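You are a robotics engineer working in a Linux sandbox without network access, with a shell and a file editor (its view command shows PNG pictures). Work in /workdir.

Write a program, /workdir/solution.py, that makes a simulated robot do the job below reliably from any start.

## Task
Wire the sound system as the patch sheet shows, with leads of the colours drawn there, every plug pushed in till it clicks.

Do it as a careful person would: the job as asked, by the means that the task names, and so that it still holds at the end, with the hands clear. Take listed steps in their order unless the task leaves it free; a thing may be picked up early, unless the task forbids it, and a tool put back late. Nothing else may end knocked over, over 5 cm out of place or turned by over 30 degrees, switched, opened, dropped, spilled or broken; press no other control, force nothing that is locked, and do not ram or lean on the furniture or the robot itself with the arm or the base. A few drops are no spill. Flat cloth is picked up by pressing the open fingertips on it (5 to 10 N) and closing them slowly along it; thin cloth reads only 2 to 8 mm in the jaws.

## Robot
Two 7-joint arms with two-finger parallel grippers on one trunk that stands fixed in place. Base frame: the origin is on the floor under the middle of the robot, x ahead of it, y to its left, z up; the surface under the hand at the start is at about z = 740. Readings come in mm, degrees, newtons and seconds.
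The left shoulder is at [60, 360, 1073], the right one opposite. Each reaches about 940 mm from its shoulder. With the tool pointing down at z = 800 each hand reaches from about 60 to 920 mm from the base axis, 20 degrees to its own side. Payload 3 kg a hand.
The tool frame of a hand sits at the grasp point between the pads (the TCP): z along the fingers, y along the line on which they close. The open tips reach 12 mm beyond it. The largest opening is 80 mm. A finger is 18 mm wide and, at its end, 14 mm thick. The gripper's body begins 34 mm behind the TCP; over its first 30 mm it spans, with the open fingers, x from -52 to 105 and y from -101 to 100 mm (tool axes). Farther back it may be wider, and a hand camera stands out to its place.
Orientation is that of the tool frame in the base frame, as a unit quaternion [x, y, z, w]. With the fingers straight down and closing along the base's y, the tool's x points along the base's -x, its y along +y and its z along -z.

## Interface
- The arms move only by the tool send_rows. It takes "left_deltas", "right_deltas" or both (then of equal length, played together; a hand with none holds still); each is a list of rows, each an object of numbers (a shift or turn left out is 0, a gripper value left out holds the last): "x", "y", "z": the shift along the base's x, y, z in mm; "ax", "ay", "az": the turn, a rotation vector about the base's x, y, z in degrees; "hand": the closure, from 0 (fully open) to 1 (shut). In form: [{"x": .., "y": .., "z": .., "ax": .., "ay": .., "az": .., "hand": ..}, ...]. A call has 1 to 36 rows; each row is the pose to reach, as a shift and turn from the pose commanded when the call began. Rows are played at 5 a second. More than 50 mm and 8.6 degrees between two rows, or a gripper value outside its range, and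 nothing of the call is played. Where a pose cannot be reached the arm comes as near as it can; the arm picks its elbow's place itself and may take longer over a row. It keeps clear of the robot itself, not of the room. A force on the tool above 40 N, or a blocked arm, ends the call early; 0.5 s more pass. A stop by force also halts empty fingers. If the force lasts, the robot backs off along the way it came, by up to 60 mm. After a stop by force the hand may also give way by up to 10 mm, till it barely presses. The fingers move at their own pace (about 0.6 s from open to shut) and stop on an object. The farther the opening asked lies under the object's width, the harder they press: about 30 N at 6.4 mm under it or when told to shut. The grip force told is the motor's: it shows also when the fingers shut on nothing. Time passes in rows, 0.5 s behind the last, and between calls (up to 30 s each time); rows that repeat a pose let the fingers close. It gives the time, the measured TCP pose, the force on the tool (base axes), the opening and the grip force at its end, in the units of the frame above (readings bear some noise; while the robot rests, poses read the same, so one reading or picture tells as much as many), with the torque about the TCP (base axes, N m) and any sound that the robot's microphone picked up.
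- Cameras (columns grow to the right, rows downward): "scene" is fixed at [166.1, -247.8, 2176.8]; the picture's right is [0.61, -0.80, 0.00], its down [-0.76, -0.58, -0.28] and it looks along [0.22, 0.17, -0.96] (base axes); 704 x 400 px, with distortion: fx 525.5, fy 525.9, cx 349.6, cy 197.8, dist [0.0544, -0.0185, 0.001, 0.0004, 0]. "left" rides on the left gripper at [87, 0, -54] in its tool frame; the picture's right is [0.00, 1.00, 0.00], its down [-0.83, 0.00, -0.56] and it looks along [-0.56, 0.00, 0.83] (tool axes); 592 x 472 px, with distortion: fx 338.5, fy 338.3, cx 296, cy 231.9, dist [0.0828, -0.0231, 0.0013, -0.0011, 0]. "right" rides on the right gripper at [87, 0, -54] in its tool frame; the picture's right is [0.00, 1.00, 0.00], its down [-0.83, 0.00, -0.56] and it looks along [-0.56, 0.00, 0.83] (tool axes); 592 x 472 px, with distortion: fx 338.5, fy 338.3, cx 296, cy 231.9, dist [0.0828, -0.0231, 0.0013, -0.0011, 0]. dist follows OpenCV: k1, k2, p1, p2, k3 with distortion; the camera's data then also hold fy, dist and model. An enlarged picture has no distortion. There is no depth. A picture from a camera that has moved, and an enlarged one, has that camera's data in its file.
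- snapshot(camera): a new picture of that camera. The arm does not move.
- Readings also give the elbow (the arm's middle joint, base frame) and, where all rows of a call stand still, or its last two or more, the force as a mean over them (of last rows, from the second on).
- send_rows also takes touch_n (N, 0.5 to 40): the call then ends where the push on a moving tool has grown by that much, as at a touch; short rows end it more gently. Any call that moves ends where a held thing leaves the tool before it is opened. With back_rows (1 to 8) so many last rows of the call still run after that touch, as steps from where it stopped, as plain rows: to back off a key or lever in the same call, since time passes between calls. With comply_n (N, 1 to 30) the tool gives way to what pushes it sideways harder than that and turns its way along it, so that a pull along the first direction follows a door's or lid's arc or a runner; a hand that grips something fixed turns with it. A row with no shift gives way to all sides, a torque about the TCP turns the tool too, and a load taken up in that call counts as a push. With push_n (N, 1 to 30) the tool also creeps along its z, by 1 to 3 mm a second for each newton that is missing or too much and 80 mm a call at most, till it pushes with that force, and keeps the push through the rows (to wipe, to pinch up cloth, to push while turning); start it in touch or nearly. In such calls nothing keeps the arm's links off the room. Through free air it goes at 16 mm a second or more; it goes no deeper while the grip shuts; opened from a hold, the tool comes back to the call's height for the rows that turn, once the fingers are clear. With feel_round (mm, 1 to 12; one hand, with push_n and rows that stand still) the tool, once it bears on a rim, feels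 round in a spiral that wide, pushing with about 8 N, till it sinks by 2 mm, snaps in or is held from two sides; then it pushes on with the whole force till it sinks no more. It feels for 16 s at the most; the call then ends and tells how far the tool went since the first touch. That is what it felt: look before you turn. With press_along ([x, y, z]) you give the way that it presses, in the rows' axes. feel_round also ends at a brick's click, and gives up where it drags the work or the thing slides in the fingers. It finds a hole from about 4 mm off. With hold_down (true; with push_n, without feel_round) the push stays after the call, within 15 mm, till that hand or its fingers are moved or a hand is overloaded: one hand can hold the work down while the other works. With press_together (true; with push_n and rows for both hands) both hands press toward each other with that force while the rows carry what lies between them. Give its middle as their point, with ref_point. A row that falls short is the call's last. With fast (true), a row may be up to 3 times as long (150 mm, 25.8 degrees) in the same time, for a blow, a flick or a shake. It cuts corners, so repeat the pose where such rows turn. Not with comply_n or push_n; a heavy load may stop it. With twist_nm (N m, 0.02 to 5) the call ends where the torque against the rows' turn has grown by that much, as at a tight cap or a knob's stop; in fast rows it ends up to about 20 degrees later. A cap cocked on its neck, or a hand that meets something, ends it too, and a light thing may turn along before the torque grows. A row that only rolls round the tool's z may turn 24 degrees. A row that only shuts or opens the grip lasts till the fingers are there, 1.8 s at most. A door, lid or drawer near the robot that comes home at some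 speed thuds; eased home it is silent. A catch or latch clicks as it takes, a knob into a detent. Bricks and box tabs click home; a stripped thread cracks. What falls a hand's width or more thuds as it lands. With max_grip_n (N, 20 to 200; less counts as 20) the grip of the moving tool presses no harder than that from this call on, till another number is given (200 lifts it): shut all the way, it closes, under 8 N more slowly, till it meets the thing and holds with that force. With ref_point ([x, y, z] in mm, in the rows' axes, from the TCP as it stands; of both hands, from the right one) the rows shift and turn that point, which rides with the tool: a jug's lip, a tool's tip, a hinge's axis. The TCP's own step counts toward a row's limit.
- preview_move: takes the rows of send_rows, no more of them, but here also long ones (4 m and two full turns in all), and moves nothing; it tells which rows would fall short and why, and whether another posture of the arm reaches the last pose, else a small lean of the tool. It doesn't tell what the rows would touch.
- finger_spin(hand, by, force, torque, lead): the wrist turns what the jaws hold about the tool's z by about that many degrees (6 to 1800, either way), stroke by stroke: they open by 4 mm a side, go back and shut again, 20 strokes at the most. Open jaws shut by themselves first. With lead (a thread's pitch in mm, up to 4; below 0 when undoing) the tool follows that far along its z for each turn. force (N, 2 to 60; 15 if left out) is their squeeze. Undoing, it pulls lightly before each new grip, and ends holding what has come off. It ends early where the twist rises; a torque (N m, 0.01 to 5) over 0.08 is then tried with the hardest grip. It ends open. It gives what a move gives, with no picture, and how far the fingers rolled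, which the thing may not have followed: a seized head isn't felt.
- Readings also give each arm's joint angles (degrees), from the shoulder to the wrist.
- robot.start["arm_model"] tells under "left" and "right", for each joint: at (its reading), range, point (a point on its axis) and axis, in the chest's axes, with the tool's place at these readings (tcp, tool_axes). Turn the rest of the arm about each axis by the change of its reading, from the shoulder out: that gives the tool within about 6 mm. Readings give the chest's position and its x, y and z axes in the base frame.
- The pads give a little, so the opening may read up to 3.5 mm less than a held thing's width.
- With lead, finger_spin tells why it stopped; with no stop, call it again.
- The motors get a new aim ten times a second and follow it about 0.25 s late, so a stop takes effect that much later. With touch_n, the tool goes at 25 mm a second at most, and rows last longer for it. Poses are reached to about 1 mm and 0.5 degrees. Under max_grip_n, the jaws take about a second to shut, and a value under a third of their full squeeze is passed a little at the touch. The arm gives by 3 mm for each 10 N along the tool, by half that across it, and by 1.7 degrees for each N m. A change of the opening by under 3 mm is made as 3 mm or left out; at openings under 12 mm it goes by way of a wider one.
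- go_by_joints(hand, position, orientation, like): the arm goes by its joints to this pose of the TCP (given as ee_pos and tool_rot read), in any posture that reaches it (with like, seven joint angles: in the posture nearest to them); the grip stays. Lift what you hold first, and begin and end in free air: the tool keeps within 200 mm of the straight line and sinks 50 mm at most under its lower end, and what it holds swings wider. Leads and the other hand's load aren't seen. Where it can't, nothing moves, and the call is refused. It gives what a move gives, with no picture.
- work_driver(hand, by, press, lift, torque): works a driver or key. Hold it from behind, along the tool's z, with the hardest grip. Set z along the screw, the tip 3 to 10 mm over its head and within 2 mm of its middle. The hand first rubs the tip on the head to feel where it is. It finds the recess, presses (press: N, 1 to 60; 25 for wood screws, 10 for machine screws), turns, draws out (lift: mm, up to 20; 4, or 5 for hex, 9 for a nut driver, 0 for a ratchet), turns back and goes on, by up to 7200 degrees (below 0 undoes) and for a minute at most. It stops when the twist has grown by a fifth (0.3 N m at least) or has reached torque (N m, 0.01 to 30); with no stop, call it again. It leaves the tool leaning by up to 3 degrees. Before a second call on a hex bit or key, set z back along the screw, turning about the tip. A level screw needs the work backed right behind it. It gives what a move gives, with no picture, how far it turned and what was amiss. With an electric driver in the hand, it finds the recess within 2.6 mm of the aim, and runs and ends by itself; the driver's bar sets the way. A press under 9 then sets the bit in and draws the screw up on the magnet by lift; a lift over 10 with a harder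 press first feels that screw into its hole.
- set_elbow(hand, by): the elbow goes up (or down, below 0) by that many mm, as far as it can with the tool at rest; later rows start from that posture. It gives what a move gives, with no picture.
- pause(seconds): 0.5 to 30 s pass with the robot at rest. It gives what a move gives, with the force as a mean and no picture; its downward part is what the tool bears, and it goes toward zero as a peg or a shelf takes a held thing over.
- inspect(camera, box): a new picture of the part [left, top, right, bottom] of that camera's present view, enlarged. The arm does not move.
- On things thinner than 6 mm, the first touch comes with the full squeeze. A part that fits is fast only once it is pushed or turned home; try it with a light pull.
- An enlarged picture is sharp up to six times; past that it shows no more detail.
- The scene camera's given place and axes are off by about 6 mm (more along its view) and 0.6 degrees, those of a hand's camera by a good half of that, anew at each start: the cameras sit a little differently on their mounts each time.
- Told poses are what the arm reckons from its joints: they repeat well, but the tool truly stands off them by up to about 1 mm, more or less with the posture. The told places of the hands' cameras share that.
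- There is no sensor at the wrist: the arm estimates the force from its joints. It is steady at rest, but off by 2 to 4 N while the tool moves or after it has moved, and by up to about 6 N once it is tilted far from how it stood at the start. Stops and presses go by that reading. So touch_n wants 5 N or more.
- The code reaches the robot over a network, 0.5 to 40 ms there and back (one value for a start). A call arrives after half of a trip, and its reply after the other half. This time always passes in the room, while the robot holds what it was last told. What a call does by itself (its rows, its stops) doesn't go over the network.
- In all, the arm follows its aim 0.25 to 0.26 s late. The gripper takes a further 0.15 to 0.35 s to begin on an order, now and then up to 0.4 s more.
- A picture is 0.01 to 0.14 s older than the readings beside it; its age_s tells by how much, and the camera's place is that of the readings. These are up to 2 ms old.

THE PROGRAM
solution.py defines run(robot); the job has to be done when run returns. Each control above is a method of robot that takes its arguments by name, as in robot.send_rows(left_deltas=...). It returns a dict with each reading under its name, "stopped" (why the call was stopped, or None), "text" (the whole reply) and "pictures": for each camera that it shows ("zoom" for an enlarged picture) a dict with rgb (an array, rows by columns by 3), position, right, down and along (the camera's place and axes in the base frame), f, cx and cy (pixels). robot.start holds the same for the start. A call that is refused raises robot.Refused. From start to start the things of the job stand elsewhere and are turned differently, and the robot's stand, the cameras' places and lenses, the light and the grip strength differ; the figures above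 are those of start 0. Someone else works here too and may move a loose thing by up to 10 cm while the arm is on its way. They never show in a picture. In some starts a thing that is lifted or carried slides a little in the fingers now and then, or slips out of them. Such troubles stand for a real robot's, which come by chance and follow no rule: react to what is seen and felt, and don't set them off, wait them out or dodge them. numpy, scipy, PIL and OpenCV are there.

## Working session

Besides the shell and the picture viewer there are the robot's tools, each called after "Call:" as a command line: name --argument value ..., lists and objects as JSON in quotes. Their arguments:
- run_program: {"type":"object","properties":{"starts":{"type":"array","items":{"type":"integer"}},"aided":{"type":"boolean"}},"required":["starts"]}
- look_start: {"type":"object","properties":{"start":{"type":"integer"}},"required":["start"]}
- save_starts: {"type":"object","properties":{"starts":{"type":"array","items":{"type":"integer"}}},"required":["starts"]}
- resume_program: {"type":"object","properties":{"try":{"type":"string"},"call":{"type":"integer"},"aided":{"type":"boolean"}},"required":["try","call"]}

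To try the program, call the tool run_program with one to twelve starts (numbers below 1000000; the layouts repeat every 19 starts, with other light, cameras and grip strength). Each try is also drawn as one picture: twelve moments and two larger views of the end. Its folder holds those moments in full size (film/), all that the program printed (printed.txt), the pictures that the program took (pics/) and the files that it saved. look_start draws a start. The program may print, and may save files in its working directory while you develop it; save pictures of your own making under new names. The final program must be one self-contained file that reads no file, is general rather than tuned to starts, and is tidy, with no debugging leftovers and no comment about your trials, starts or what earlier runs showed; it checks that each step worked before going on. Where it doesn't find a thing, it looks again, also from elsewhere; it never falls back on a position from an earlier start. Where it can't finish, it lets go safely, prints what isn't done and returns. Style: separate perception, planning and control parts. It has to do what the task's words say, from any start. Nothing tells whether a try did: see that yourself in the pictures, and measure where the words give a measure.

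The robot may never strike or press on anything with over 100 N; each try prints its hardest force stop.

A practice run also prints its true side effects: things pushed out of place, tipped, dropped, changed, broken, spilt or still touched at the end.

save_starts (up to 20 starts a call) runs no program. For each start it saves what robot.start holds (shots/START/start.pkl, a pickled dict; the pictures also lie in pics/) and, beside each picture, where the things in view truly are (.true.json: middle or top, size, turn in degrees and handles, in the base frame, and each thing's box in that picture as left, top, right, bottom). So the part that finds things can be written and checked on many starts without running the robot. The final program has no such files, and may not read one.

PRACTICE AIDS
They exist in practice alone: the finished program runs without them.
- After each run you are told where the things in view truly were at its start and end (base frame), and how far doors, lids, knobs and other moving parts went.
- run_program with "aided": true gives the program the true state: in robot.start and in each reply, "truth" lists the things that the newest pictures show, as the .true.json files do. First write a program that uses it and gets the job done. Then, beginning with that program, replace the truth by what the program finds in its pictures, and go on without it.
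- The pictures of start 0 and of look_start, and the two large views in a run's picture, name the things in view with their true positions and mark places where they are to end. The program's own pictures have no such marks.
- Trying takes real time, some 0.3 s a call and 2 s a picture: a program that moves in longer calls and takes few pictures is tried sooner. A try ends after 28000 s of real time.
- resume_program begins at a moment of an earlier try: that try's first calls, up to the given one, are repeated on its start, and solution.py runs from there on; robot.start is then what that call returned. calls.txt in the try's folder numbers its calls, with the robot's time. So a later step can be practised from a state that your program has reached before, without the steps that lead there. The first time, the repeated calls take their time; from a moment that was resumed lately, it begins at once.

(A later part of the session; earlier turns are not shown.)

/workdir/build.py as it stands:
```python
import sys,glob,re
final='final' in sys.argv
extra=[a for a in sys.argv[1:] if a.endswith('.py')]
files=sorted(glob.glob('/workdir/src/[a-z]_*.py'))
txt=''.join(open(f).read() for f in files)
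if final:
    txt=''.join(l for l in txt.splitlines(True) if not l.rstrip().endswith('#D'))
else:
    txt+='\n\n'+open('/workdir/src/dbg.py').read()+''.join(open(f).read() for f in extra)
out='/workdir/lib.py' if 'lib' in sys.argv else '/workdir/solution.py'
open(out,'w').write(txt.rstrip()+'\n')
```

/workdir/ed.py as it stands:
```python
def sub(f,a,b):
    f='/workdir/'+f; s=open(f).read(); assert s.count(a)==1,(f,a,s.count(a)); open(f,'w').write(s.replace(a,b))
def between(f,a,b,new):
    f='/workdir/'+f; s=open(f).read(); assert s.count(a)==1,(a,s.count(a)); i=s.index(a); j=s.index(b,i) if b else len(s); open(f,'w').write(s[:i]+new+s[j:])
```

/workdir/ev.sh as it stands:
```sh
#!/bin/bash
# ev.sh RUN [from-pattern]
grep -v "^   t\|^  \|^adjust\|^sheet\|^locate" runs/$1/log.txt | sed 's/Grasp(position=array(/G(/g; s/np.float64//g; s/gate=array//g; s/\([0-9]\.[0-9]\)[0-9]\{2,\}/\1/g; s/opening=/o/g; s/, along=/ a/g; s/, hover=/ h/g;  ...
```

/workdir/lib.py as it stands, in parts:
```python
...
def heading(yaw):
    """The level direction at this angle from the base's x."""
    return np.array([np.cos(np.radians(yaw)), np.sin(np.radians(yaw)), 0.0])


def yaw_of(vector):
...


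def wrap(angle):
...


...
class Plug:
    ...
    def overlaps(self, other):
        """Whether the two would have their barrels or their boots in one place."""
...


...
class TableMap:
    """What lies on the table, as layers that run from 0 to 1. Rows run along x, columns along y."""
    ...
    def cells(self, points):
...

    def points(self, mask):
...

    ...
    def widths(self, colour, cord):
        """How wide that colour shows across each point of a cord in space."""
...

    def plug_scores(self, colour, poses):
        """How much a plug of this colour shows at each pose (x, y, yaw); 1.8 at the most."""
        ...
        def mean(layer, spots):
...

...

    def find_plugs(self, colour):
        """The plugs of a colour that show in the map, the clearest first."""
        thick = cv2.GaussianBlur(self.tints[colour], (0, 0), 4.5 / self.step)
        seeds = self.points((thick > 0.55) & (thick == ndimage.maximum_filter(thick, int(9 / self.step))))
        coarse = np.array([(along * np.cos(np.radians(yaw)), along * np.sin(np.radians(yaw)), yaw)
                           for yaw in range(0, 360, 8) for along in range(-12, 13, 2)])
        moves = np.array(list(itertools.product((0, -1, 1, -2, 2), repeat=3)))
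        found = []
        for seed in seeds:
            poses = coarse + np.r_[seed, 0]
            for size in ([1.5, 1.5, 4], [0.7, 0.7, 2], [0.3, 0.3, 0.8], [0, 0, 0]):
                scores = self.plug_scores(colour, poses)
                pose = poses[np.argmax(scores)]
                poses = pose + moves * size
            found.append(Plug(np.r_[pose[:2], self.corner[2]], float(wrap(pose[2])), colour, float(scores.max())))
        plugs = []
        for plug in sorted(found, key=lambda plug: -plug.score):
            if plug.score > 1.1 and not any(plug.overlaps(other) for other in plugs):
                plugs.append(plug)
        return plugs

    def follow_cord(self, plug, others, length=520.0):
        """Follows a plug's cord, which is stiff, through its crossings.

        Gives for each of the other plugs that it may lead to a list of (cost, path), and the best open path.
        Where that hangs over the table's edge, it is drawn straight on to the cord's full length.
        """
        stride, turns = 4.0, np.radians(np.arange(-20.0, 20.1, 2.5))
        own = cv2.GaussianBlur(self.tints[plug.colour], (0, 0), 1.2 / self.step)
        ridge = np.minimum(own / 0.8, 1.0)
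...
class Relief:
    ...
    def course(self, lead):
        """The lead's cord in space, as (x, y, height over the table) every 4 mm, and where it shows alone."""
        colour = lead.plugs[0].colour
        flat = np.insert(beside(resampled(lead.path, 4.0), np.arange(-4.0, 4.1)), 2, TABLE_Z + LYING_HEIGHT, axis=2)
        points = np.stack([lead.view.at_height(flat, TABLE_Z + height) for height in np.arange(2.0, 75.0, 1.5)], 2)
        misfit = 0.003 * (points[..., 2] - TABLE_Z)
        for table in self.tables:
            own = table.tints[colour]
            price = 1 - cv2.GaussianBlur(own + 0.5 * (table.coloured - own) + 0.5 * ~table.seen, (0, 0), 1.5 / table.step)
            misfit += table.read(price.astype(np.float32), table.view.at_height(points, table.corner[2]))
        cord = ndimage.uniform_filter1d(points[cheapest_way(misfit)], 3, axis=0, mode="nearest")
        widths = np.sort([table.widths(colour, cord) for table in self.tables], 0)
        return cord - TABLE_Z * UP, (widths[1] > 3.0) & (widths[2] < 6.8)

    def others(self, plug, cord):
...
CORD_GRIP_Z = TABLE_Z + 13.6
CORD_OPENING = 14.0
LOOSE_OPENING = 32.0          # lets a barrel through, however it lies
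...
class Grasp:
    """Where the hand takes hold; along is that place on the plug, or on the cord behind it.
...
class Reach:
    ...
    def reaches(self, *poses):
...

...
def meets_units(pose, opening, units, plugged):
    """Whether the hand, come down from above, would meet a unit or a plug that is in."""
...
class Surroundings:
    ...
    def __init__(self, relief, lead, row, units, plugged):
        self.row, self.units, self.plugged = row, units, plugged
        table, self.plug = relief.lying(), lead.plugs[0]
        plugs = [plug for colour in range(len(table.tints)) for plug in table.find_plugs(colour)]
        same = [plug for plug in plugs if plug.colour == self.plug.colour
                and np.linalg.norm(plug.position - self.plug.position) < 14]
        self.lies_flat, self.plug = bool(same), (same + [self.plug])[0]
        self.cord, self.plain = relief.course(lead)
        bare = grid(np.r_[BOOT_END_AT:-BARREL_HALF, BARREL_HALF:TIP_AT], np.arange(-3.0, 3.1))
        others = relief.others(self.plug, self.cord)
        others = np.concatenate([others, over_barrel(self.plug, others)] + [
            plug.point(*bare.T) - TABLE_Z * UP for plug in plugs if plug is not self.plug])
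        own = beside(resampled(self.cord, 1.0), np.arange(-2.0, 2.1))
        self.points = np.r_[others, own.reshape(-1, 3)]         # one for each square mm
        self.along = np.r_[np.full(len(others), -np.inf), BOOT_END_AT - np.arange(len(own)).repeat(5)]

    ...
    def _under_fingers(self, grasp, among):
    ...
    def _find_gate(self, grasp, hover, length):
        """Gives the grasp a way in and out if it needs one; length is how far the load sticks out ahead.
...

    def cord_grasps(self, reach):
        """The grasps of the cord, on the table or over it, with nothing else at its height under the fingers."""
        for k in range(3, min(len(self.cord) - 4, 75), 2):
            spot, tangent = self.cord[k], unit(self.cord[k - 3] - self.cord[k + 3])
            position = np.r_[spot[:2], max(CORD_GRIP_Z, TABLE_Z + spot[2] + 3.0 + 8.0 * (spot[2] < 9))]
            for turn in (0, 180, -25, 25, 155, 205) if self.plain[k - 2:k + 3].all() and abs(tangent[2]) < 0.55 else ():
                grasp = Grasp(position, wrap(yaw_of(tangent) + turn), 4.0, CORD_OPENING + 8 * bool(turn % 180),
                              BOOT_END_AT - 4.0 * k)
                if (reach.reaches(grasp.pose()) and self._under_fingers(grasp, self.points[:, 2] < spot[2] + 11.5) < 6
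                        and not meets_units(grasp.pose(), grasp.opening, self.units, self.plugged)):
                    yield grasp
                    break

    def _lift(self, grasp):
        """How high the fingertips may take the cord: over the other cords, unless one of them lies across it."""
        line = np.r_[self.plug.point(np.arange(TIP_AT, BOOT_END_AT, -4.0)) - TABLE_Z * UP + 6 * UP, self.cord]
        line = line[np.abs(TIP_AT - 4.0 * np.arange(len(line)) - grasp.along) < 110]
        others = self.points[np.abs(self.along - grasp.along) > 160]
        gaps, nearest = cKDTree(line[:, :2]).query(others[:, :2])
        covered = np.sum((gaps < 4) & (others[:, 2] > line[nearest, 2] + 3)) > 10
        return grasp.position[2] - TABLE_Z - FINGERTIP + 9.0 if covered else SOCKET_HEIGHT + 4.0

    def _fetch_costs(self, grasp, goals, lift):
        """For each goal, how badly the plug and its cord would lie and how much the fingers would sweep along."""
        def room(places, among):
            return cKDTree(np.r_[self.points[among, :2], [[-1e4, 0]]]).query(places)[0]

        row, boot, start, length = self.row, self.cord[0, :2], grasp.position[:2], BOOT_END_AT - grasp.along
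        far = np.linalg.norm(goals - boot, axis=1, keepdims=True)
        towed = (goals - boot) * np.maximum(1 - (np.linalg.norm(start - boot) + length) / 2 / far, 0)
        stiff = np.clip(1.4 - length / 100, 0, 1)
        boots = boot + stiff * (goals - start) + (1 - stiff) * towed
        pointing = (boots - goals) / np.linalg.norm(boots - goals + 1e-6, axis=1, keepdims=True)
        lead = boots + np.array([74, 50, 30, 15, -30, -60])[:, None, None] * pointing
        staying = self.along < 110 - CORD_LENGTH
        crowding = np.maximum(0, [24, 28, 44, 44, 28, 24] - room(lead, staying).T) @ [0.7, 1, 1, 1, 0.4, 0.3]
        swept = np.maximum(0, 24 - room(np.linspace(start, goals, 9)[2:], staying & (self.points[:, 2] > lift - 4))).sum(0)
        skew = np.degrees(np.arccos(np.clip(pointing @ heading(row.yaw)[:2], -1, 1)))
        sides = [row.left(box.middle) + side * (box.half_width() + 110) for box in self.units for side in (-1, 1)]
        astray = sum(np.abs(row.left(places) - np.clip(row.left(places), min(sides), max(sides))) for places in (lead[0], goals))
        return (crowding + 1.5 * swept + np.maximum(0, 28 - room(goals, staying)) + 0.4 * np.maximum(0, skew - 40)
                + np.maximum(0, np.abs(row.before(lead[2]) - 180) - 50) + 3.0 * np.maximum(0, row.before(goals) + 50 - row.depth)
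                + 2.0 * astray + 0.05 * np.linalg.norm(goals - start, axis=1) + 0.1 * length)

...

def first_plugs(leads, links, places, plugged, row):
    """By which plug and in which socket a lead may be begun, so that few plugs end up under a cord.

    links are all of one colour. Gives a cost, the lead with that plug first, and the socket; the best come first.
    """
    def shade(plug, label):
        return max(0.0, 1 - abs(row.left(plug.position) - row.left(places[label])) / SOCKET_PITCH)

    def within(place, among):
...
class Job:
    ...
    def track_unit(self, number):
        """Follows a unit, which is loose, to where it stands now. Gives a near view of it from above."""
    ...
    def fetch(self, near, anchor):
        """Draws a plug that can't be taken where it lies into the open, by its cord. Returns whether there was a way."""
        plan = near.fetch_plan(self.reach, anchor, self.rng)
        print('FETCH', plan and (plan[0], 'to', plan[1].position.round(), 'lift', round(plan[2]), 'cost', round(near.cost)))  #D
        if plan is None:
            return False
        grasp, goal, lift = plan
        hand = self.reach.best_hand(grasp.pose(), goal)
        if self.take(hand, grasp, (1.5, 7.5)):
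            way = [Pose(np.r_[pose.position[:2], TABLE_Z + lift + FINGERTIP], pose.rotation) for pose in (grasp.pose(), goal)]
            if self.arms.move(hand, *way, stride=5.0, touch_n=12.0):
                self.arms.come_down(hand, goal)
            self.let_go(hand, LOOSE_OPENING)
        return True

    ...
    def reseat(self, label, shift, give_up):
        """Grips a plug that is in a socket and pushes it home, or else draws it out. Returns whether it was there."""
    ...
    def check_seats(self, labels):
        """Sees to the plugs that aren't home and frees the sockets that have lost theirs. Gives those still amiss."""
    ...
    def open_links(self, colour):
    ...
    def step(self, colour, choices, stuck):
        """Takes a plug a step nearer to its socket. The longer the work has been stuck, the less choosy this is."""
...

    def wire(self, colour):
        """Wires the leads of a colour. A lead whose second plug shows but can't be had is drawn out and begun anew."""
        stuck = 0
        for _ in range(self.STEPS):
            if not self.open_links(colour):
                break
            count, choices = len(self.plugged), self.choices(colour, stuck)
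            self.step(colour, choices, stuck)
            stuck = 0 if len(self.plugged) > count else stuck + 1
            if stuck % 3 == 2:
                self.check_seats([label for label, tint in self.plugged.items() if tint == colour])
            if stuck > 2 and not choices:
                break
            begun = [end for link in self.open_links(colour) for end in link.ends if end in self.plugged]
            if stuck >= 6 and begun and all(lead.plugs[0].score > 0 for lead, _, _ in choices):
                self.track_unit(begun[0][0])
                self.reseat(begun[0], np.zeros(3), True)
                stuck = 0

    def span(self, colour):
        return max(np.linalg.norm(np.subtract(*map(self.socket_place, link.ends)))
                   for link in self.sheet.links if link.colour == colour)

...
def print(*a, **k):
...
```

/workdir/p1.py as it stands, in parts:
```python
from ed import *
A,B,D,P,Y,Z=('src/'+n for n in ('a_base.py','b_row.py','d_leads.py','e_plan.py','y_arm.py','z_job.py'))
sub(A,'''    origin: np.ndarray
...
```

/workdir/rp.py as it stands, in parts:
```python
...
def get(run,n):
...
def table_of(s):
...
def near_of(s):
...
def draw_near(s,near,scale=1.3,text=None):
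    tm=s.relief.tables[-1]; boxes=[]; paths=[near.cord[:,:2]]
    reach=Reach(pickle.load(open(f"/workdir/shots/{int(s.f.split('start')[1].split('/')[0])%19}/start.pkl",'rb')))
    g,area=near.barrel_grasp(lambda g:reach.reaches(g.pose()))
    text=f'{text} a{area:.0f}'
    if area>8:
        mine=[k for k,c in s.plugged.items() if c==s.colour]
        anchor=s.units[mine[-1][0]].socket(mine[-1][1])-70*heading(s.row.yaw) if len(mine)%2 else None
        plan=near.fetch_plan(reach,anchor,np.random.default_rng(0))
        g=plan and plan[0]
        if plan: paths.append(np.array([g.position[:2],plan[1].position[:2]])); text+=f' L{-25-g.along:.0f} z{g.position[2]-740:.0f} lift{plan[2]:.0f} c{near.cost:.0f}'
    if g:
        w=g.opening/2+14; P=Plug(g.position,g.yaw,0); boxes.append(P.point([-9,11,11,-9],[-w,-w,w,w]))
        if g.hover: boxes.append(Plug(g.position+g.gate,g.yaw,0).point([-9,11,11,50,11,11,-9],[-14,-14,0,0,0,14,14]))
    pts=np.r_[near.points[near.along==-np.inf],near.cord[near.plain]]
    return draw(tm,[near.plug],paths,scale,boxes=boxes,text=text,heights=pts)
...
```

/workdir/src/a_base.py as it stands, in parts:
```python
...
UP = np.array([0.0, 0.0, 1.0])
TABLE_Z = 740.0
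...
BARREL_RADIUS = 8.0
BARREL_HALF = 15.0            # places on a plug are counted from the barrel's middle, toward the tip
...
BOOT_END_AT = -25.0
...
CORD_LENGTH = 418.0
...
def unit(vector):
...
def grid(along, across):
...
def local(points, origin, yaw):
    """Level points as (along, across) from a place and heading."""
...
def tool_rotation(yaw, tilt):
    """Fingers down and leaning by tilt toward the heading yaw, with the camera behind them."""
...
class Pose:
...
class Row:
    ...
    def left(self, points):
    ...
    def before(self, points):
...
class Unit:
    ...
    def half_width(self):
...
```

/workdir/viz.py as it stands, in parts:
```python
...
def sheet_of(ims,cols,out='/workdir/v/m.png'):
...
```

View /workdir/v/m.png

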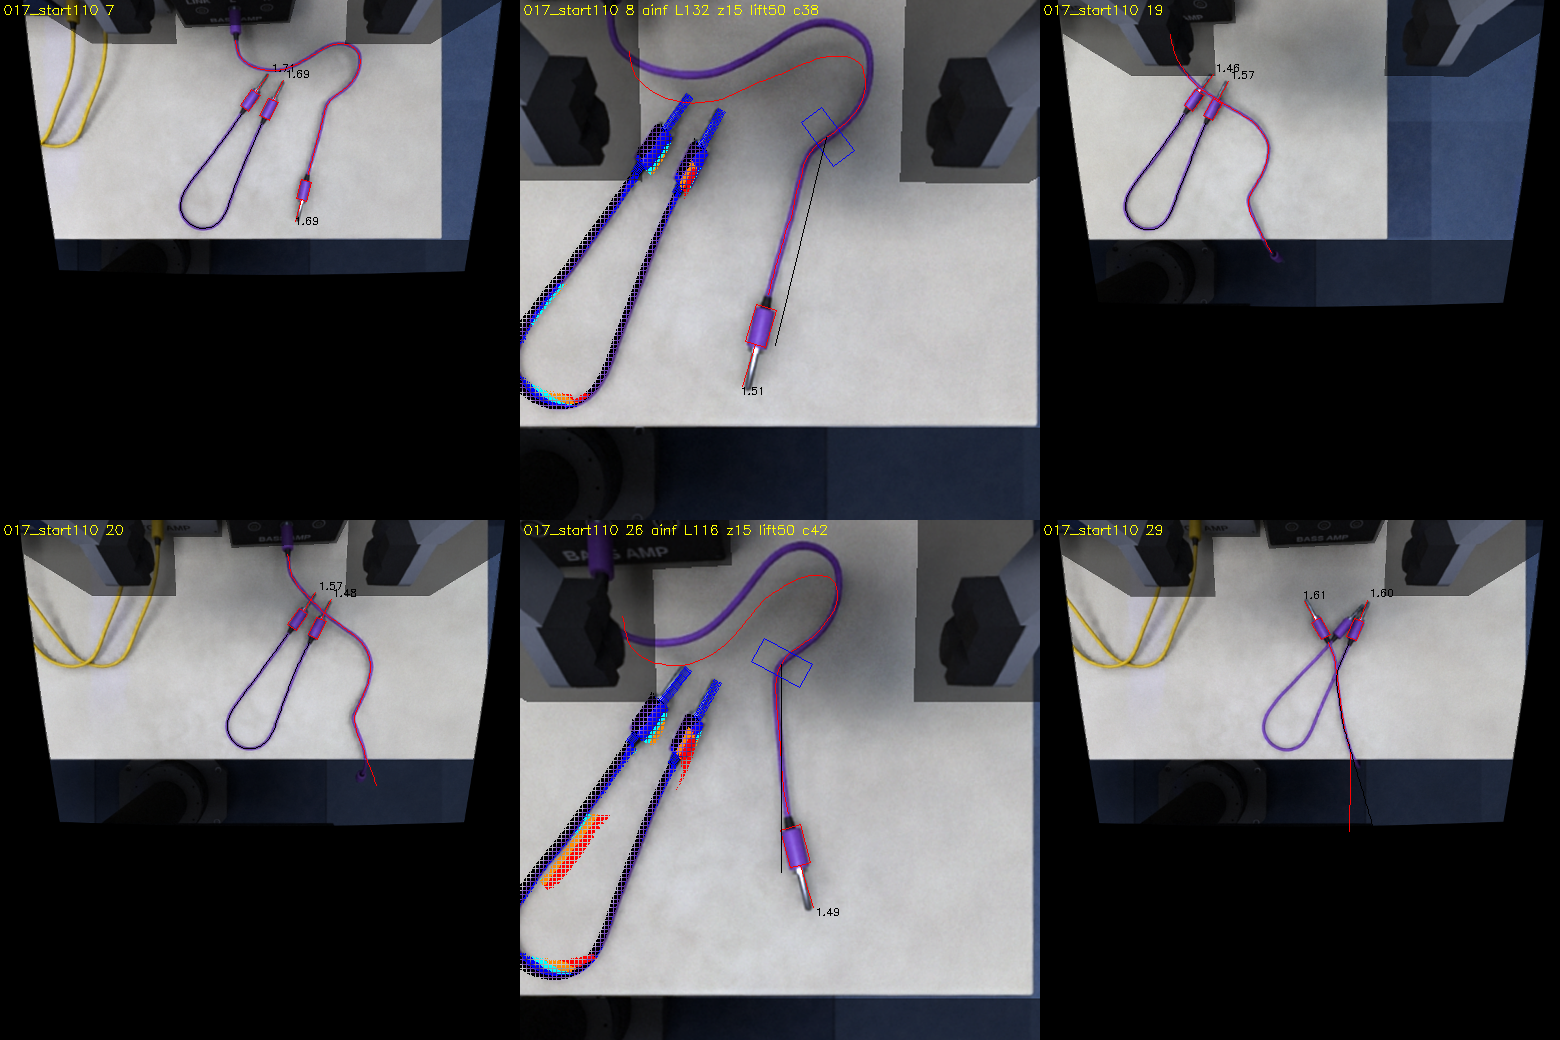

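```bash
cd /workdir && cat > e6.py <<'E'
import glob,re,pickle
import numpy as np
from lib import heading,wrap,yaw_of
D=[]
for f in sorted(glob.glob('runs/0*_start*/log.txt')):
    if '016_start108' in f or '016_start110' in f or '013_start101' in f: continue
    L=[l for l in open(f) if l.startswith(('STEP','GRASP','FETCH','MISSED','SNAG')) or 'thud' in l]
    for i,l in enumerate(L):
        if l.startswith('FETCH (') and i+1<len(L) and L[i+1].startswith('STEP') and 'lift' in l:
            P=r'STEP (\d \(\d, \d\)) \w+ \[\s*(\S+)\s+(\S+)\s+\S+\s*\] (-?\d+)'
            a,b=re.match(P,L[i-2]),re.match(P,L[i+1])
            if not a or not b or a[1]!=b[1] or L[i-3].startswith('GRASP') and float(L[i-3].split()[1])>8: continue
            g=re.search(r"position=array\(\[([^\]]*)\]\).*along=(\S+?),.*'to', array\(\[([^\]]*)\]\), 'lift', (\d+)",l)
            if not g or ' 0.0 ' in L[i-1]: continue
            v=lambda s:np.array([float(x) for x in s.split(',')])
            D.append((f[5:-8],np.array([float(a[2]),float(a[3])]),int(a[4]),v(g[1])[:2],-25-float(g[2]),v(g[3])[:2],int(g[4]),np.array([float(b[2]),float(b[3])]),int(b[4])))
pickle.dump(D,open('fetches.pkl','wb'))
def old(p,y,s,L,g,lift):
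    boot=p-25*heading(y)[:2]; far=np.linalg.norm(g-boot)
    towed=(g-boot)*max(1-(np.linalg.norm(s-boot)+L)/2/far,0); st=np.clip(1.4-L/100,0,1)
    b=boot+st*(g-s)+(1-st)*towed; d=(b-g)/np.linalg.norm(b-g); return b+25*d,yaw_of(d)
def new(p,y,s,L,g,lift,lo=0.75,a=1.4,k=100):
    boot=p-25*heading(y)[:2]; ch=np.linalg.norm(s-boot); b=boot
    for h in np.linspace(s,g,9)[1:]:
        gap=np.linalg.norm(b-h); b=h+(b-h)*np.clip(gap,lo*ch,(ch+L)/2)/gap
    st=np.clip(a-L/k,0,1); b=st*(boot+g-s)+(1-st)*b; d=(b-g)/np.linalg.norm(b-g); return b+25*d,yaw_of(d)
for n,p,y,s,L,g,lift,q,z in sorted(D,key=lambda d:d[4]):
    o,w=old(p,y,s,L,g,lift),new(p,y,s,L,g,lift)
    print(n,'L',L,'lift',lift,'move',(g-s).round(),'yaw',y,'->',z,'| old',(o[0]-q).round(),round(o[1]),'| new',(w[0]-q).round(),round(w[1]))
for name,m in [('old',old)]+[((lo,a,k),lambda *x,lo=lo,a=a,k=k:new(*x,lo=lo,a=a,k=k)) for lo in (.6,.75,.9) for a,k in ((1.4,100),(1.1,100),(1.1,200),(0.9,150))]:
    e=np.array([(np.linalg.norm(m(*d[1:7])[0]-d[7]),abs(wrap(m(*d[1:7])[1]-d[8]))) for d in D]); print(name,np.median(e,0).round(),e.mean(0).round())
E
python3 e6.py
```

```text
012_start10 L 12.0 lift 50 move [-100.  -20.] yaw 17 -> 43 | old [-17. -39.] 14 | new [-17. -39.] 14
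012_start11 L 12.0 lift 12 move [  0. -60.] yaw 22 -> 15 | old [-38. -18.] 31 | new [-38. -18.] 31
012_start13 L 20.0 lift 12 move [-20. -60.] yaw -48 -> -101 | old [15.  0.] -68 | new [15.  0.] -68
012_start13 L 20.0 lift 12 move [-100.  -60.] yaw 17 -> 31 | old [-6. -9.] 25 | new [-6. -9.] 25
013_start104 L 20.0 lift 50 move [-181.   59.] yaw -28 -> 48 | old [12.  6.] -13 | new [12.  6.] -13
013_start97 L 20.0 lift 50 move [-100.   40.] yaw -40 -> -71 | old [14.  8.] -45 | new [14.  8.] -45
016_start116 L 20.0 lift 50 move [-100.   40.] yaw -38 -> -70 | old [12.  6.] -43 | new [12.  6.] -43
016_start112 L 28.0 lift 18 move [-100.   -1.] yaw -35 -> -28 | old [ 3. 17.] -5 | new [ 3. 17.] -5
012_start9 L 36.0 lift 50 move [-160.   20.] yaw -36 -> 60 | old [ 32. -35.] -21 | new [ 32. -35.] -21
013_start98 L 36.0 lift 11 move [-100.  -40.] yaw -1 -> 61 | old [  2. -67.] 7 | new [  2. -67.] 7
012_start15 L 52.0 lift 10 move [-80.  20.] yaw -15 -> -14 | old [-1.  2.] -15 | new [-1.  2.] -15
012_start7 L 60.0 lift 16 move [-120. -100.] yaw 70 -> 147 | old [ 37. -20.] 68 | new [ 38. -21.] 67
012_start12 L 68.0 lift 10 move [-180.   20.] yaw 49 -> 10 | old [-79.  47.] 32 | new [-79.  43.] 30
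012_start17 L 68.0 lift 12 move [-80.   0.] yaw -24 -> -35 | old [ 3. 12.] -25 | new [ 3. 13.] -24
016_start107 L 68.0 lift 10 move [-180.   20.] yaw 43 -> 14 | old [-93.  50.] 32 | new [-92.  47.] 30
012_start14 L 84.0 lift 10 move [-80. -20.] yaw -47 -> -37 | old [ 2. 11.] -31 | new [ 3. 14.] -29
013_start98 L 84.0 lift 10 move [-120. -100.] yaw 10 -> 101 | old [ 69. -24.] 33 | new [ 69. -23.] 34
012_start15 L 100.0 lift 50 move [-140.  -81.] yaw -57 -> -118 | old [38. 31.] -25 | new [38. 41.] -20
012_start11 L 108.0 lift 50 move [ -60. -120.] yaw -39 -> -53 | old [ 2. 14.] -6 | new [ 2. 14.] -5
012_start10 L 116.0 lift 10 move [-160. -160.] yaw -85 -> 16 | old [-53.  -8.] 2 | new [-57.   4.] 8
012_start13 L 116.0 lift 50 move [-80. 180.] yaw -62 -> -51 | old [-20. -22.] -60 | new [-23. -23.] -61
012_start4 L 140.0 lift 15 move [-100.  -20.] yaw -95 -> 37 | old [ -8. -82.] -34 | new [ -4. -77.] -32
012_start11 L 148.0 lift 10 move [-120.   60.] yaw 36 -> 22 | old [ 50. -39.] 1 | new [ 50. -52.] -4
017_start110 L 148.0 lift 50 move [-160.   80.] yaw 165 -> -167 | old [193. -46.] -40 | new [15.  9.] 173
017_start110 L 148.0 lift 15 move [-181.   39.] yaw 178 -> -155 | old [206.  -5.] -23 | new [13.  3.] -172
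013_start99 L 156.0 lift 50 move [ 40. -80.] yaw -35 -> -37 | old [-49.  75.] -25 | new [-14.  49.] -29
012_start4 L 164.0 lift 50 move [ 20. -80.] yaw -43 -> -35 | old [-34.  65.] -28 | new [-12.  50.] -29
012_start4 L 172.0 lift 15 move [-40. 120.] yaw -42 -> -43 | old [-23. -21.] -58 | new [-28. -24.] -60
012_start4 L 172.0 lift 15 move [  20. -100.] yaw -53 -> -47 | old [-19. 101.] -32 | new [14. 69.] -36
013_start99 L 172.0 lift 16 move [-41. 100.] yaw -36 -> -35 | old [-26. -25.] -56 | new [-29. -27.] -57
012_start17 L 180.0 lift 50 move [-140.  140.] yaw -74 -> -24 | old [-54. -67.] -53 | new [-49. -63.] -51
016_start112 L 180.0 lift 50 move [-141.  120.] yaw -74 -> -35 | old [-65. -69.] -51 | new [-59. -64.] -49
012_start14 L 188.0 lift 10 move [-140.  179.] yaw -66 -> -47 | old [-40. -43.] -56 | new [-36. -41.] -55
012_start4 L 196.0 lift 10 move [ 20. 100.] yaw -35 -> -53 | old [ 8. -0.] -68 | new [ 1. -3.] -70
016_start109 L 212.0 lift 11 move [-140.  160.] yaw -72 -> -41 | old [-45. -57.] -52 | new [-43. -55.] -51
old [48. 21.] [56. 35.]
(0.6, 1.4, 100) [43. 17.] [46. 28.]
(0.6, 1.1, 100) [46. 17.] [49. 29.]
(0.6, 1.1, 200) [42. 20.] [44. 28.]
(0.6, 0.9, 150) [45. 17.] [48. 29.]
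(0.75, 1.4, 100) [43. 20.] [43. 28.]
(0.75, 1.1, 100) [46. 18.] [46. 30.]
(0.75, 1.1, 200) [33. 22.] [42. 28.]
(0.75, 0.9, 150) [45. 20.] [45. 30.]
(0.9, 1.4, 100) [40. 22.] [42. 28.]
(0.9, 1.1, 100) [43. 22.] [45. 30.]
(0.9, 1.1, 200) [33. 22.] [42. 28.]
(0.9, 0.9, 150) [40. 22.] [44. 30.]
```

```bash
cd /workdir && ls runs/017_start110 | sed -n 44,52p | tr '\n' ' ' && python3 rp.py 017_start110 38 45 49 | cut -c1-100; awk '/^CLOSE 34 /{f=1} /^SEATS/{f=0} f' runs/017_start110/log.txt | sed 's/ j\[[-0-9, ]*\]//' | cut -c1-200 | head -24
```

```text
d043_scan.pkl d044_scan.pkl d045_scan.pkl d046_scan.pkl d047_scan.pkl d048_close.pkl d049_scan.pkl d050_scan.pkl d051_scan.pkl 
```

View /workdir/v/m.png

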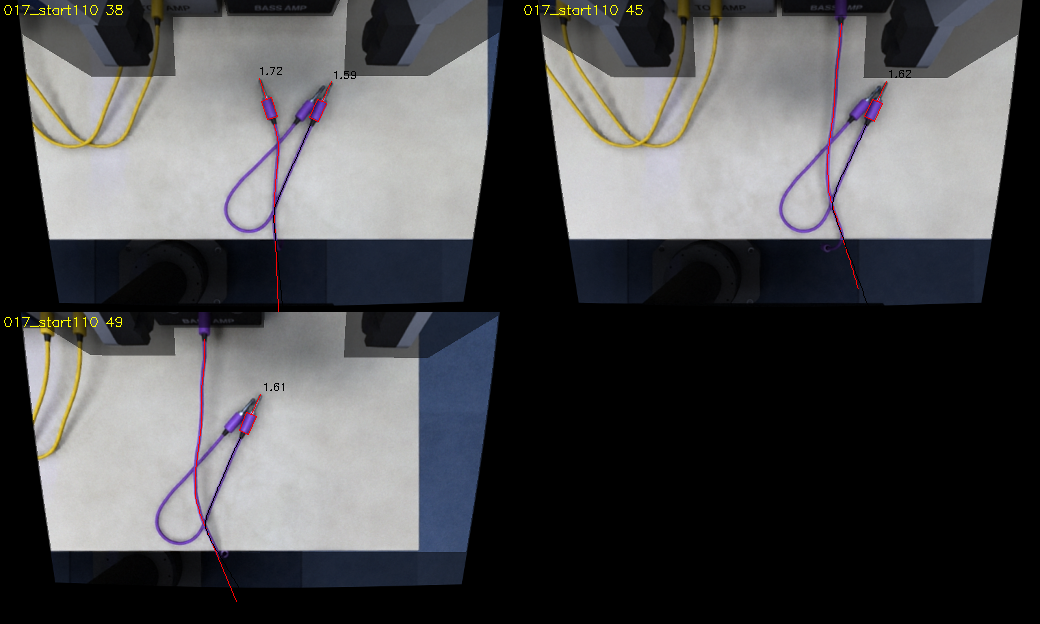

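```bash
cd /workdir && cat > e7.py <<'E'
from rp import *
s=get('017_start110',45); tm=table_of(s); c=2
thick = cv2.GaussianBlur(tm.tints[c], (0, 0), 4.5)
print(tm.points((thick > 0.55) & (thick == ndimage.maximum_filter(thick, 9))))
poses=np.array([(x,y,a) for x in np.arange(480,510.) for y in np.arange(-440,-415.) for a in range(-70,-10,4)])
sc=tm.plug_scores(c,poses); print(poses[np.argmax(sc)],sc.max())
r,q=tm.cells(np.array([495,-435.])).astype(int)
L=[np.clip(tm.image*200,0,255)]+[np.repeat(l[...,None]*255,3,2) for l in (tm.tints[2],tm.dark,tm.metal,thick)]
ims=[cv2.resize(l[r-60:r+60,q-50:q+50][::-1,::-1].astype(np.uint8),None,fx=2.5,fy=2.5) for l in L]
s=get('017_start110',48); near=near_of(s); ims.append(draw_near(s,near,0.75))
print(np.c_[near.cord,near.plain][::4].round())
sheet_of(ims,6)
E
python3 e7.py
```

```text
[[ 338.67 -385.98]
 [ 356.67 -385.98]
 [ 429.67 -378.98]
 [ 446.67 -386.98]
 [ 491.67 -445.98]]
[ 490. -430.  -42.] 1.5601847
[[ 214. -434.    4.    0.]
 [ 228. -429.    4.    0.]
 [ 243. -422.    4.    0.]
 [ 258. -416.    4.    0.]
 [ 273. -410.    4.    0.]
 [ 289. -404.    8.    0.]
 [ 305. -398.   14.    1.]
 [ 321. -392.   18.    0.]
 [ 336. -386.   21.    0.]
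 [ 351. -382.   24.    0.]
 [ 366. -378.   27.    1.]
 [ 381. -376.   30.    0.]
 [ 397. -375.   31.    0.]
 [ 412. -375.   33.    0.]
 [ 427. -376.   34.    0.]
 [ 441. -378.   35.    0.]
 [ 456. -381.   35.    1.]
 [ 471. -383.   35.    1.]
 [ 485. -384.   36.    1.]
 [ 500. -385.   36.    1.]
 [ 514. -385.   39.    1.]
 [ 528. -386.   42.    1.]
 [ 543. -387.   42.    0.]
 [ 557. -389.   42.    0.]
 [ 571. -389.   42.    0.]
 [ 586. -389.   42.    0.]
 [ 599. -389.   42.    0.]]
```

View /workdir/v/m.png

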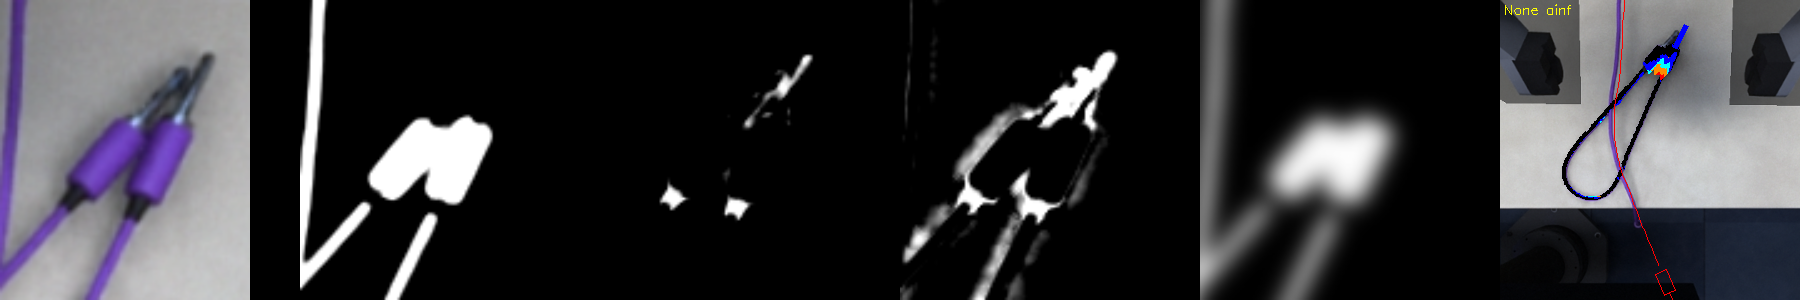

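```bash
cd /workdir && cp lib.py lib_old.py && cat > p2.py <<'E'
from ed import *
A,B,D,P,Y,Z=('src/'+n for n in ('a_base.py','b_row.py','d_leads.py','e_plan.py','y_arm.py','z_job.py'))
between(D,'    def find_plugs(','    def follow_cord(','''    def fit_plug(self, colour, seed):
        """The likeliest plug whose barrel lies at this place."""
        poses = np.array([(*(seed + along * heading(yaw)[:2]), yaw) for yaw in range(0, 360, 8) for along in range(-12, 13, 2)])
        moves = np.array(list(itertools.product((0, -1, 1, -2, 2), repeat=3)))
        for size in ([1.5, 1.5, 4], [0.7, 0.7, 2], [0.3, 0.3, 0.8], [0, 0, 0]):
            scores = self.plug_scores(colour, poses)
            pose = poses[np.argmax(scores)]
            poses = pose + moves * size
        return Plug(np.r_[pose[:2], self.corner[2]], float(wrap(pose[2])), colour, float(scores.max()))

    def find_plugs(self, colour):
        """The plugs of a colour that show in the map, the clearest first."""
        thick = cv2.GaussianBlur(self.tints[colour], (0, 0), 4.5 / self.step)
        seeds, found, plugs = self.points(thick > 0.55)[np.argsort(-thick[thick > 0.55])], [], []
        while len(seeds):
            found.append(self.fit_plug(colour, seeds[0]))
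            along, across = local(seeds, found[-1].position, found[-1].yaw)
            covered = (np.abs(along) < BARREL_HALF + 2) & (np.abs(across) < BARREL_RADIUS + 1) & (found[-1].score > 1.4)
            seeds = seeds[~covered & (np.linalg.norm(seeds - seeds[0], axis=1) > 8)]
        for plug in sorted(found, key=lambda plug: -plug.score):
            if plug.score > 1.1 and not any(plug.overlaps(other) for other in plugs):
                plugs.append(plug)
        return plugs

''')
sub(D,'''every 4 mm, and where it shows alone."""''','''every 4 mm, and in how many maps it shows alone."""''')
sub(D,'''        return cord - TABLE_Z * UP, (widths[1] > 3.0) & (widths[2] < 6.8)
''','''        return cord - TABLE_Z * UP, (widths < 6.8).sum(0) * (widths[1] > 3.0)
''')
sub(P,'self.cord, self.plain = relief.course(lead)','self.cord, self.clear_views = relief.course(lead)')
between(P,'    def cord_grasps(','    def _lift(','''    def cord_grasps(self, reach):
        """The grasps of the cord with nothing else at its height under the fingers, each with its clear views."""
        for k in range(3, min(len(self.cord) - 4, 75), 2):
            spot, tangent = self.cord[k], unit(self.cord[k - 3] - self.cord[k + 3])
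            position = np.r_[spot[:2], max(CORD_GRIP_Z, TABLE_Z + spot[2] + 3.0 + 8.0 * (spot[2] < 9))]
            views = self.clear_views[k - 2:k + 3].min()
            for skew in (0, 180, -25, 25, 155, 205) if views > 1 and abs(tangent[2]) < 0.55 else ():
                grasp = Grasp(position, wrap(yaw_of(tangent) + skew), 4.0, CORD_OPENING + 8 * bool(skew % 180),
                              BOOT_END_AT - 4.0 * k)
                if (reach.reaches(grasp.pose()) and self._under_fingers(grasp, self.points[:, 2] < spot[2] + 11.5) < 6
                        and not meets_units(grasp.pose(), grasp.opening, self.units, self.plugged)):
                    yield grasp, views
                    break

''')
between(P,'    def _fetch_costs(','def first_plugs(','''    def _towed(self, grasp, goals, turn):
        """Where the plug's boot comes to lie for each goal. A short cord takes it along, a long one tows or shoves it."""
        boots, start, length = self.cord[0, :2], grasp.position[:2], BOOT_END_AT - grasp.along
        chord = np.linalg.norm(boots - start)
        rigid = goals + chord * heading(yaw_of(boots - start) + turn)[:2]
        for places in np.linspace(start, goals, 9)[1:]:
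            gaps = np.linalg.norm(boots - places, axis=1, keepdims=True) + 1e-6
            boots = places + (boots - places) * np.clip(gaps, 0.9 * chord, (chord + length) / 2) / gaps
        return boots + np.clip(1.25 - length / 160, 0, 1) * (rigid - boots)

    def _fetch_costs(self, grasp, goals, turn, lift):
        """For each goal, how badly the plug and its cord would lie and how much the fingers would sweep along."""
        def room(places, among):
            return cKDTree(np.r_[self.points[among, :2], [[-1e4, 0]]]).query(places)[0]

        row, start, boots = self.row, grasp.position[:2], self._towed(grasp, goals, turn)
        pointing = (boots - goals) / np.linalg.norm(boots - goals + 1e-6, axis=1, keepdims=True)
        lead = boots + np.array([74, 50, 30, 15, -30, -60])[:, None, None] * pointing
        staying = self.along < 110 - CORD_LENGTH
        crowding = np.maximum(0, [24, 28, 44, 44, 28, 24] - room(lead, staying).T) @ [0.7, 1, 1, 1, 0.4, 0.3]
        swept = np.maximum(0, 24 - room(np.linspace(start, goals, 9)[2:], staying & (self.points[:, 2] > lift - 4))).sum(0)
        skew = np.degrees(np.arccos(np.clip(pointing @ heading(row.yaw)[:2], -1, 1)))
        sides = [row.left(box.middle) + side * (box.half_width() + 110) for box in self.units for side in (-1, 1)]
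        ends = np.array([lead[0], goals])
        astray = (np.abs(row.left(ends) - np.clip(row.left(ends), min(sides), max(sides)))
                  + 1.5 * np.maximum(0, row.before(ends) + 55 - row.depth)).sum(0)
        return (crowding + 1.5 * swept + np.maximum(0, 28 - room(goals, staying)) + 0.4 * np.maximum(0, skew - 40)
                + np.maximum(0, np.abs(row.before(lead[2]) - 180) - 50) + 2.0 * astray
                + 0.05 * (np.linalg.norm(goals - start, axis=1) + abs(turn)) + 0.1 * (BOOT_END_AT - grasp.along))

    def fetch_plan(self, reach, anchor, rng):
        """A grasp of the cord, the pose to take it to so that the plug comes to lie free, and the fingertips' height.

        anchor is where the cord's other end is fixed, if it is. Gives None if there is no such grasp.
        """
        shifts = grid(np.arange(-180.0, 201.0, 20.0), np.arange(-180.0, 181.0, 20.0))
        shifts = shifts[np.linalg.norm(shifts, axis=1) > 35] @ [heading(self.row.yaw)[:2], heading(self.row.yaw + 90)[:2]]
        turns = (0, 50, -50, 90, -90, 125, -125) if abs(wrap(self.plug.yaw - self.row.yaw)) > 80 else (0,)
        options = []
        for grasp, views in self.cord_grasps(reach):
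            lift, goals = self._lift(grasp), grasp.position[:2] + shifts
            base = (rng.uniform(0, 10) + 0.1 * self._under_fingers(grasp, self.points[:, 2] > 0) + grasp.opening
                    + 50.0 * (3 - views))
            for turn in turns if grasp.along > BOOT_END_AT - 45 else (0,):
                costs = base + self._fetch_costs(grasp, goals, turn, lift) + rng.uniform(0, 3, len(goals))
                if anchor is not None:
                    costs[np.linalg.norm(goals - anchor[:2], axis=1) > CORD_LENGTH + grasp.along - 20] = np.inf
                options += [(costs[k], grasp, goals[k], turn, lift) for k in np.argsort(costs)[:6] if np.isfinite(costs[k])]
        for cost, grasp, place, turn, lift in sorted(options, key=lambda option: option[0]):
            halfway, goal = (Pose(np.r_[place, CORD_GRIP_Z + 3], tool_rotation(grasp.yaw + part * turn, grasp.tilt))
                             for part in (0.5, 1.0))
            if (reach.reaches(grasp.pose(), halfway, goal) and not meets_units(goal, LOOSE_OPENING, self.units, self.plugged)
                    and self._find_gate(grasp, grasp.position[2] - TABLE_Z - 2.5, 0.0) < 6):
                self.cost = cost; self.turn = turn; self.pred = self._towed(grasp, place[None], turn)[0]  #D
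                return grasp, goal, lift
        return None


''')
sub(Z,"'cost', round(near.cost)))","'cost', round(near.cost), 'turn', near.turn, near.pred.round()))")
between(Z,'    def wire(','    def span(','''    def wire(self, colour):
        """Wires the leads of a colour. A lead whose second plug shows but can't be had is drawn out and begun anew."""
        stuck = 0
        for _ in range(self.STEPS):
            links, count = self.open_links(colour), len(self.plugged)
            if not links:
                break
            choices = self.choices(colour, stuck)
            begun = [end for link in links for end in link.ends if end in self.plugged]
            if stuck > 2 and not choices:
                break
            if stuck >= 6 and begun and all(lead.plugs[0].score > 0 for lead, _, _ in choices):
                self.track_unit(begun[0][0])
                self.reseat(begun[0], np.zeros(3), True)
                stuck = 0
                continue
            self.step(colour, choices, stuck)
            stuck = 0 if len(self.plugged) > count else stuck + 1
            if stuck % 3 == 2:
                self.check_seats([label for label, tint in self.plugged.items() if tint == colour])

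''')
sub('rp.py','near.cord[near.plain]','near.cord[near.clear_views==3]')
sub('rp.py',"plan[1].position[:2]]));","plan[1].position[:2],near.pred]));")
sub('rp.py',"c{near.cost:.0f}'","c{near.cost:.0f} t{near.turn}'")
E
python3 p2.py && python3 build.py lib && cat > e8.py <<'E'
from rp import *
import lib_old,time
n=0;T=[0,0]
files=[f for f in sorted(glob.glob('runs/01[367]_start*/d*_scan.pkl')) if '016_start110' not in f and '016_start108' not in f and '013_start101' not in f and not ('017' in f and int(f[-12:-9])>50)]
for f in files[::2]:
    s=get(None,f); tm=table_of(s); c=s.colour
    t=time.time(); a=tm.find_plugs(c); T[0]+=time.time()-t
    t=time.time(); b=lib_old.TableMap.find_plugs(tm,c); T[1]+=time.time()-t
    extra=[p for p in a if not any(np.linalg.norm(p.position-q.position)<3 and abs(wrap(p.yaw-q.yaw))<8 for q in b)]
    lost=[p for p in b if not any(np.linalg.norm(p.position-q.position)<3 and abs(wrap(p.yaw-q.yaw))<8 for q in a)]
    fm=lambda L:[(*p.position[:2].round().astype(int).tolist(),round(p.yaw),round(p.score,2)) for p in L]
    if extra or lost: print(f[5:-9],'extra',fm(extra),'lost',fm(lost))
print(len(files[::2]),T)
E
python3 e8.py
```

```text
013_start99/d040 extra [(509, -191, -37, 1.64)] lost []
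013_start99/d042 extra [(508, -190, -39, 1.62)] lost []
017_start110/d028 extra [(491, -428, -42, 1.54)] lost []
017_start110/d030 extra [(488, -447, -28, 1.63), (491, -426, -43, 1.47)] lost [(488, -446, -19, 1.59)]
017_start110/d036 extra [(487, -429, -41, 1.65)] lost []
017_start110/d038 extra [(489, -429, -38, 1.55)] lost []
017_start110/d040 extra [(488, -431, -43, 1.57)] lost []
017_start110/d044 extra [(489, -428, -43, 1.59)] lost []
017_start110/d046 extra [(488, -426, -43, 1.51)] lost []
017_start110/d049 extra [(488, -428, -44, 1.64)] lost []
175 [14.953993558883667, 6.112471103668213]
```

```bash
cd /workdir && python3 mkexp.py 016_start110 32 && python3 -m py_compile solution.py
```

```text
(no output)
```

Call:
resume_program --try "016_start110" --call 265

```text
start 110: the program ran to its end; ended at 908 s after 163 calls; force stops 0; side effects: none; picture: runs/018_start110/film.png
truly, at the start (base frame, mm): jack lead middle [433.0, 254.0, 745.0]; jack plug middle [566.0, 307.0, 748.0], turned -80.0 degrees; jack plug middle [574.0, 238.0, 748.0], turned -82.0 degrees; jack lead middle [393.0, 187.0, 745.0]; jack plug middle [534.0, 184.0, 748.0], turned -106.0 degrees; jack plug middle [519.0, 115.0, 748.0], turned -106.0 degrees; jack lead middle [399.0, 43.0, 743.0]; jack plug middle [541.0, 37.0, 748.0], turned -106.0 degrees; jack plug middle [522.0, -28.0, 748.0], turned -106.0 degrees; jack lead middle [418.0, -119.0, 743.0]; jack plug middle [560.0, -123.0, 748.0], turned -105.0 degrees; jack plug middle [542.0, -189.0, 748.0], turned -105.0 degrees; jack lead middle [393.0, -238.0, 746.0]; jack plug middle [522.0, -226.0, 750.0], turned 103.0 degrees; jack plug middle [517.0, -297.0, 748.0], turned 60.0 degrees;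 jack lead middle [390.0, -364.0, 743.0]
truly, at the end (base frame, mm): jack lead middle [499.0, 181.0, 767.0]; jack plug middle [634.0, 250.0, 786.0], turned -90.0 degrees; jack plug middle [634.0, 127.0, 786.0], turned -90.0 degrees; jack lead middle [510.0, 120.0, 766.0]; jack plug middle [634.0, 205.0, 786.0], turned -90.0 degrees; jack plug middle [634.0, 82.0, 786.0], turned -90.0 degrees; jack lead middle [506.0, -68.0, 765.0]; jack plug middle [634.0, 37.0, 786.0], turned -90.0 degrees; jack plug middle [634.0, -175.0, 786.0], turned -90.0 degrees; jack lead middle [507.0, -114.0, 763.0]; jack plug middle [634.0, -8.0, 786.0], turned -90.0 degrees; jack plug middle [634.0, -220.0, 786.0], turned -90.0 degrees; jack lead middle [566.0, -213.0, 781.0]; jack plug middle [619.0, -399.0, 786.0], turned 92.0 degrees; jack plug middle [634.0, -53.0, 786.0], turned 90.0 degrees; jack lead middle [533.0, -271.0, 774.0]
Not done []
SUMMARY {'STEP': 6, 'SCAN': 10, 'FETCH': 3, 'MISSED': 0, 'PUSH': 3, 'snap': 3, 'RESEAT': 0, 'SNAG': 0, 'TRACK': 0, 'pop': 0, 'thud': 0} real 592
```

```bash
cd /workdir && ./ev.sh 018_start110 200 | grep -v "^CLOSE" | awk '/^SCAN/{c++; if(c%5==1)print; next} {print}' | head -60
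```

```text
DEPTH 350.0
SCAN 1 2 [(3, 1)] [(626, -414, 3, 1.0), (492, -449, -26, 1.64), (506, -420, -34, 1.63)] -> [([0, -1], 25.0, 416), ([1, 2], 2.9, 420)] -10.0
STEP 2 (1, 4) right [ 171. -474.  746.] -162 1.38 stuck 0
GRASP inf False [0. 0. 0.] 0 0.0 None None
FETCH (G([ 366.51, -421.91,  753.6 ] y-3.2 t4.0, o14.0 a-205.0 h0.0, ([0., 0., 0.])), 'to', array([ 567., -582.,  757.]), 'lift', 10, 'cost', 175, 'turn', 0, array([ 401., -526.]))
SCAN 7 2 [(3, 1)] [(626, -394, 3, 1.0), (505, -418, -34, 1.7), (363, -506, 167, 1.69), (491, -446, -26, 1.69)] -> [([0, 2], 5.6, 436), ([3, 1], 3.1, 416)] 20.0
STEP 2 (1, 4) right [ 363. -506.  746.] 167 1.37 stuck 1
GRASP inf True [ 1.9 -1.3  0. ] 6 1.53 None None
FETCH (G([ 403.94, -514.53,  758.  ] y-13.6 t4.0, o14.0 a-37.0 h0.0, ([0., 0., 0.])), 'to', array([ 444., -494.,  757.]), 'lift', 50, 'cost', 38, 'turn', 125, array([ 448., -504.]))
SEATS {(3, 1): [0.5, 0.0]}
STEP 2 (1, 4) right [ 335. -499.  746.] -143 1.15 stuck 2
GRASP 0 True [2.3 1.2 0. ] -2 1.55 21 G([ 338.65, -496.2 ,  754.5 ] y-123.8 t12, o35 a-2 h0.0, ([0., 0., 0.]))
PUSH (1, 4) True True [ 0.7 -1.6  0.4] [-0.   -0.78  0.2 ]
UNWIND right [-113.8, 15.9, 107.8, 120.9, -16.0, 90.2, 1.7] [1.8, -4.6, -12.3, 121.5, -5.6, 87.7, -9.0] 731.9 [-0.1  0.5  0.4]
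STEP 2 (1, 5) right [ 505. -418.  746.] -36 0.49 stuck 0
GRASP 41 True [ 1.6 -0.3  0. ] 1 1.68 0 G([ 499.95, -413.34,  754.5 ] y-34.8 t12, o23 a-8 h18.0, ([0., 0., 0.]))
FETCH (G([ 474.86, -396.03,  756.  ] y-36.2 t4.0, o14.0 a-37.0 h0.0, ([0., 0., 0.])), 'to', array([ 455., -356.,  757.]), 'lift', 50, 'cost', 21, 'turn', 0, array([ 463., -362.]))
STEP 2 (3, 2) right [ 488. -444.  746.] -28 0.55 stuck 1
GRASP 0 True [ 1.  -0.8  0. ] 0 1.7 0 G([ 487.44, -443.78,  754.5 ] y-28.0 t12, o28 a-2 h0.0, ([0., 0., 0.]))
PUSH (3, 2) True True [ 2.  -1.2  0.5] [ 0.03 -1.42  0.45]
STEP 2 (1, 5) right [ 553. -358.  746.] 16 0.38 stuck 0
GRASP 0 True [ 0.5 -0.   0. ] 0 1.63 0 G([ 546.19, -359.8 ,  754.5 ] y16.0 t12, o23 a-8 h18.0, ([-60.18,  13.95,   0.  ]))
PUSH (1, 5) True True [ 2.2  0.3 -0.2] [ 0.03 -1.24  0.32]
SEATS {(0, 2): [-0.5, -0.0], (0, 1): [-0.3, 1.0], (1, 1): [-0.2, -0.0], (1, 0): [0.2, 1.0], (1, 3): [-0.3, 1.0], (1, 2): [1.0, -1.0], (1, 4): [1.0, 1.0], (1, 5): [0.0, -0.5], (2, 1): [0.7, -1.0], (2, 
Not done []
SUMMARY {'STEP': 6, 'SCAN': 10, 'FETCH': 3, 'MISSED': 0, 'PUSH': 3, 'snap': 3, 'RESEAT': 0, 'SNAG': 0, 'TRACK': 0, 'pop': 0, 'thud': 0} real 592
```

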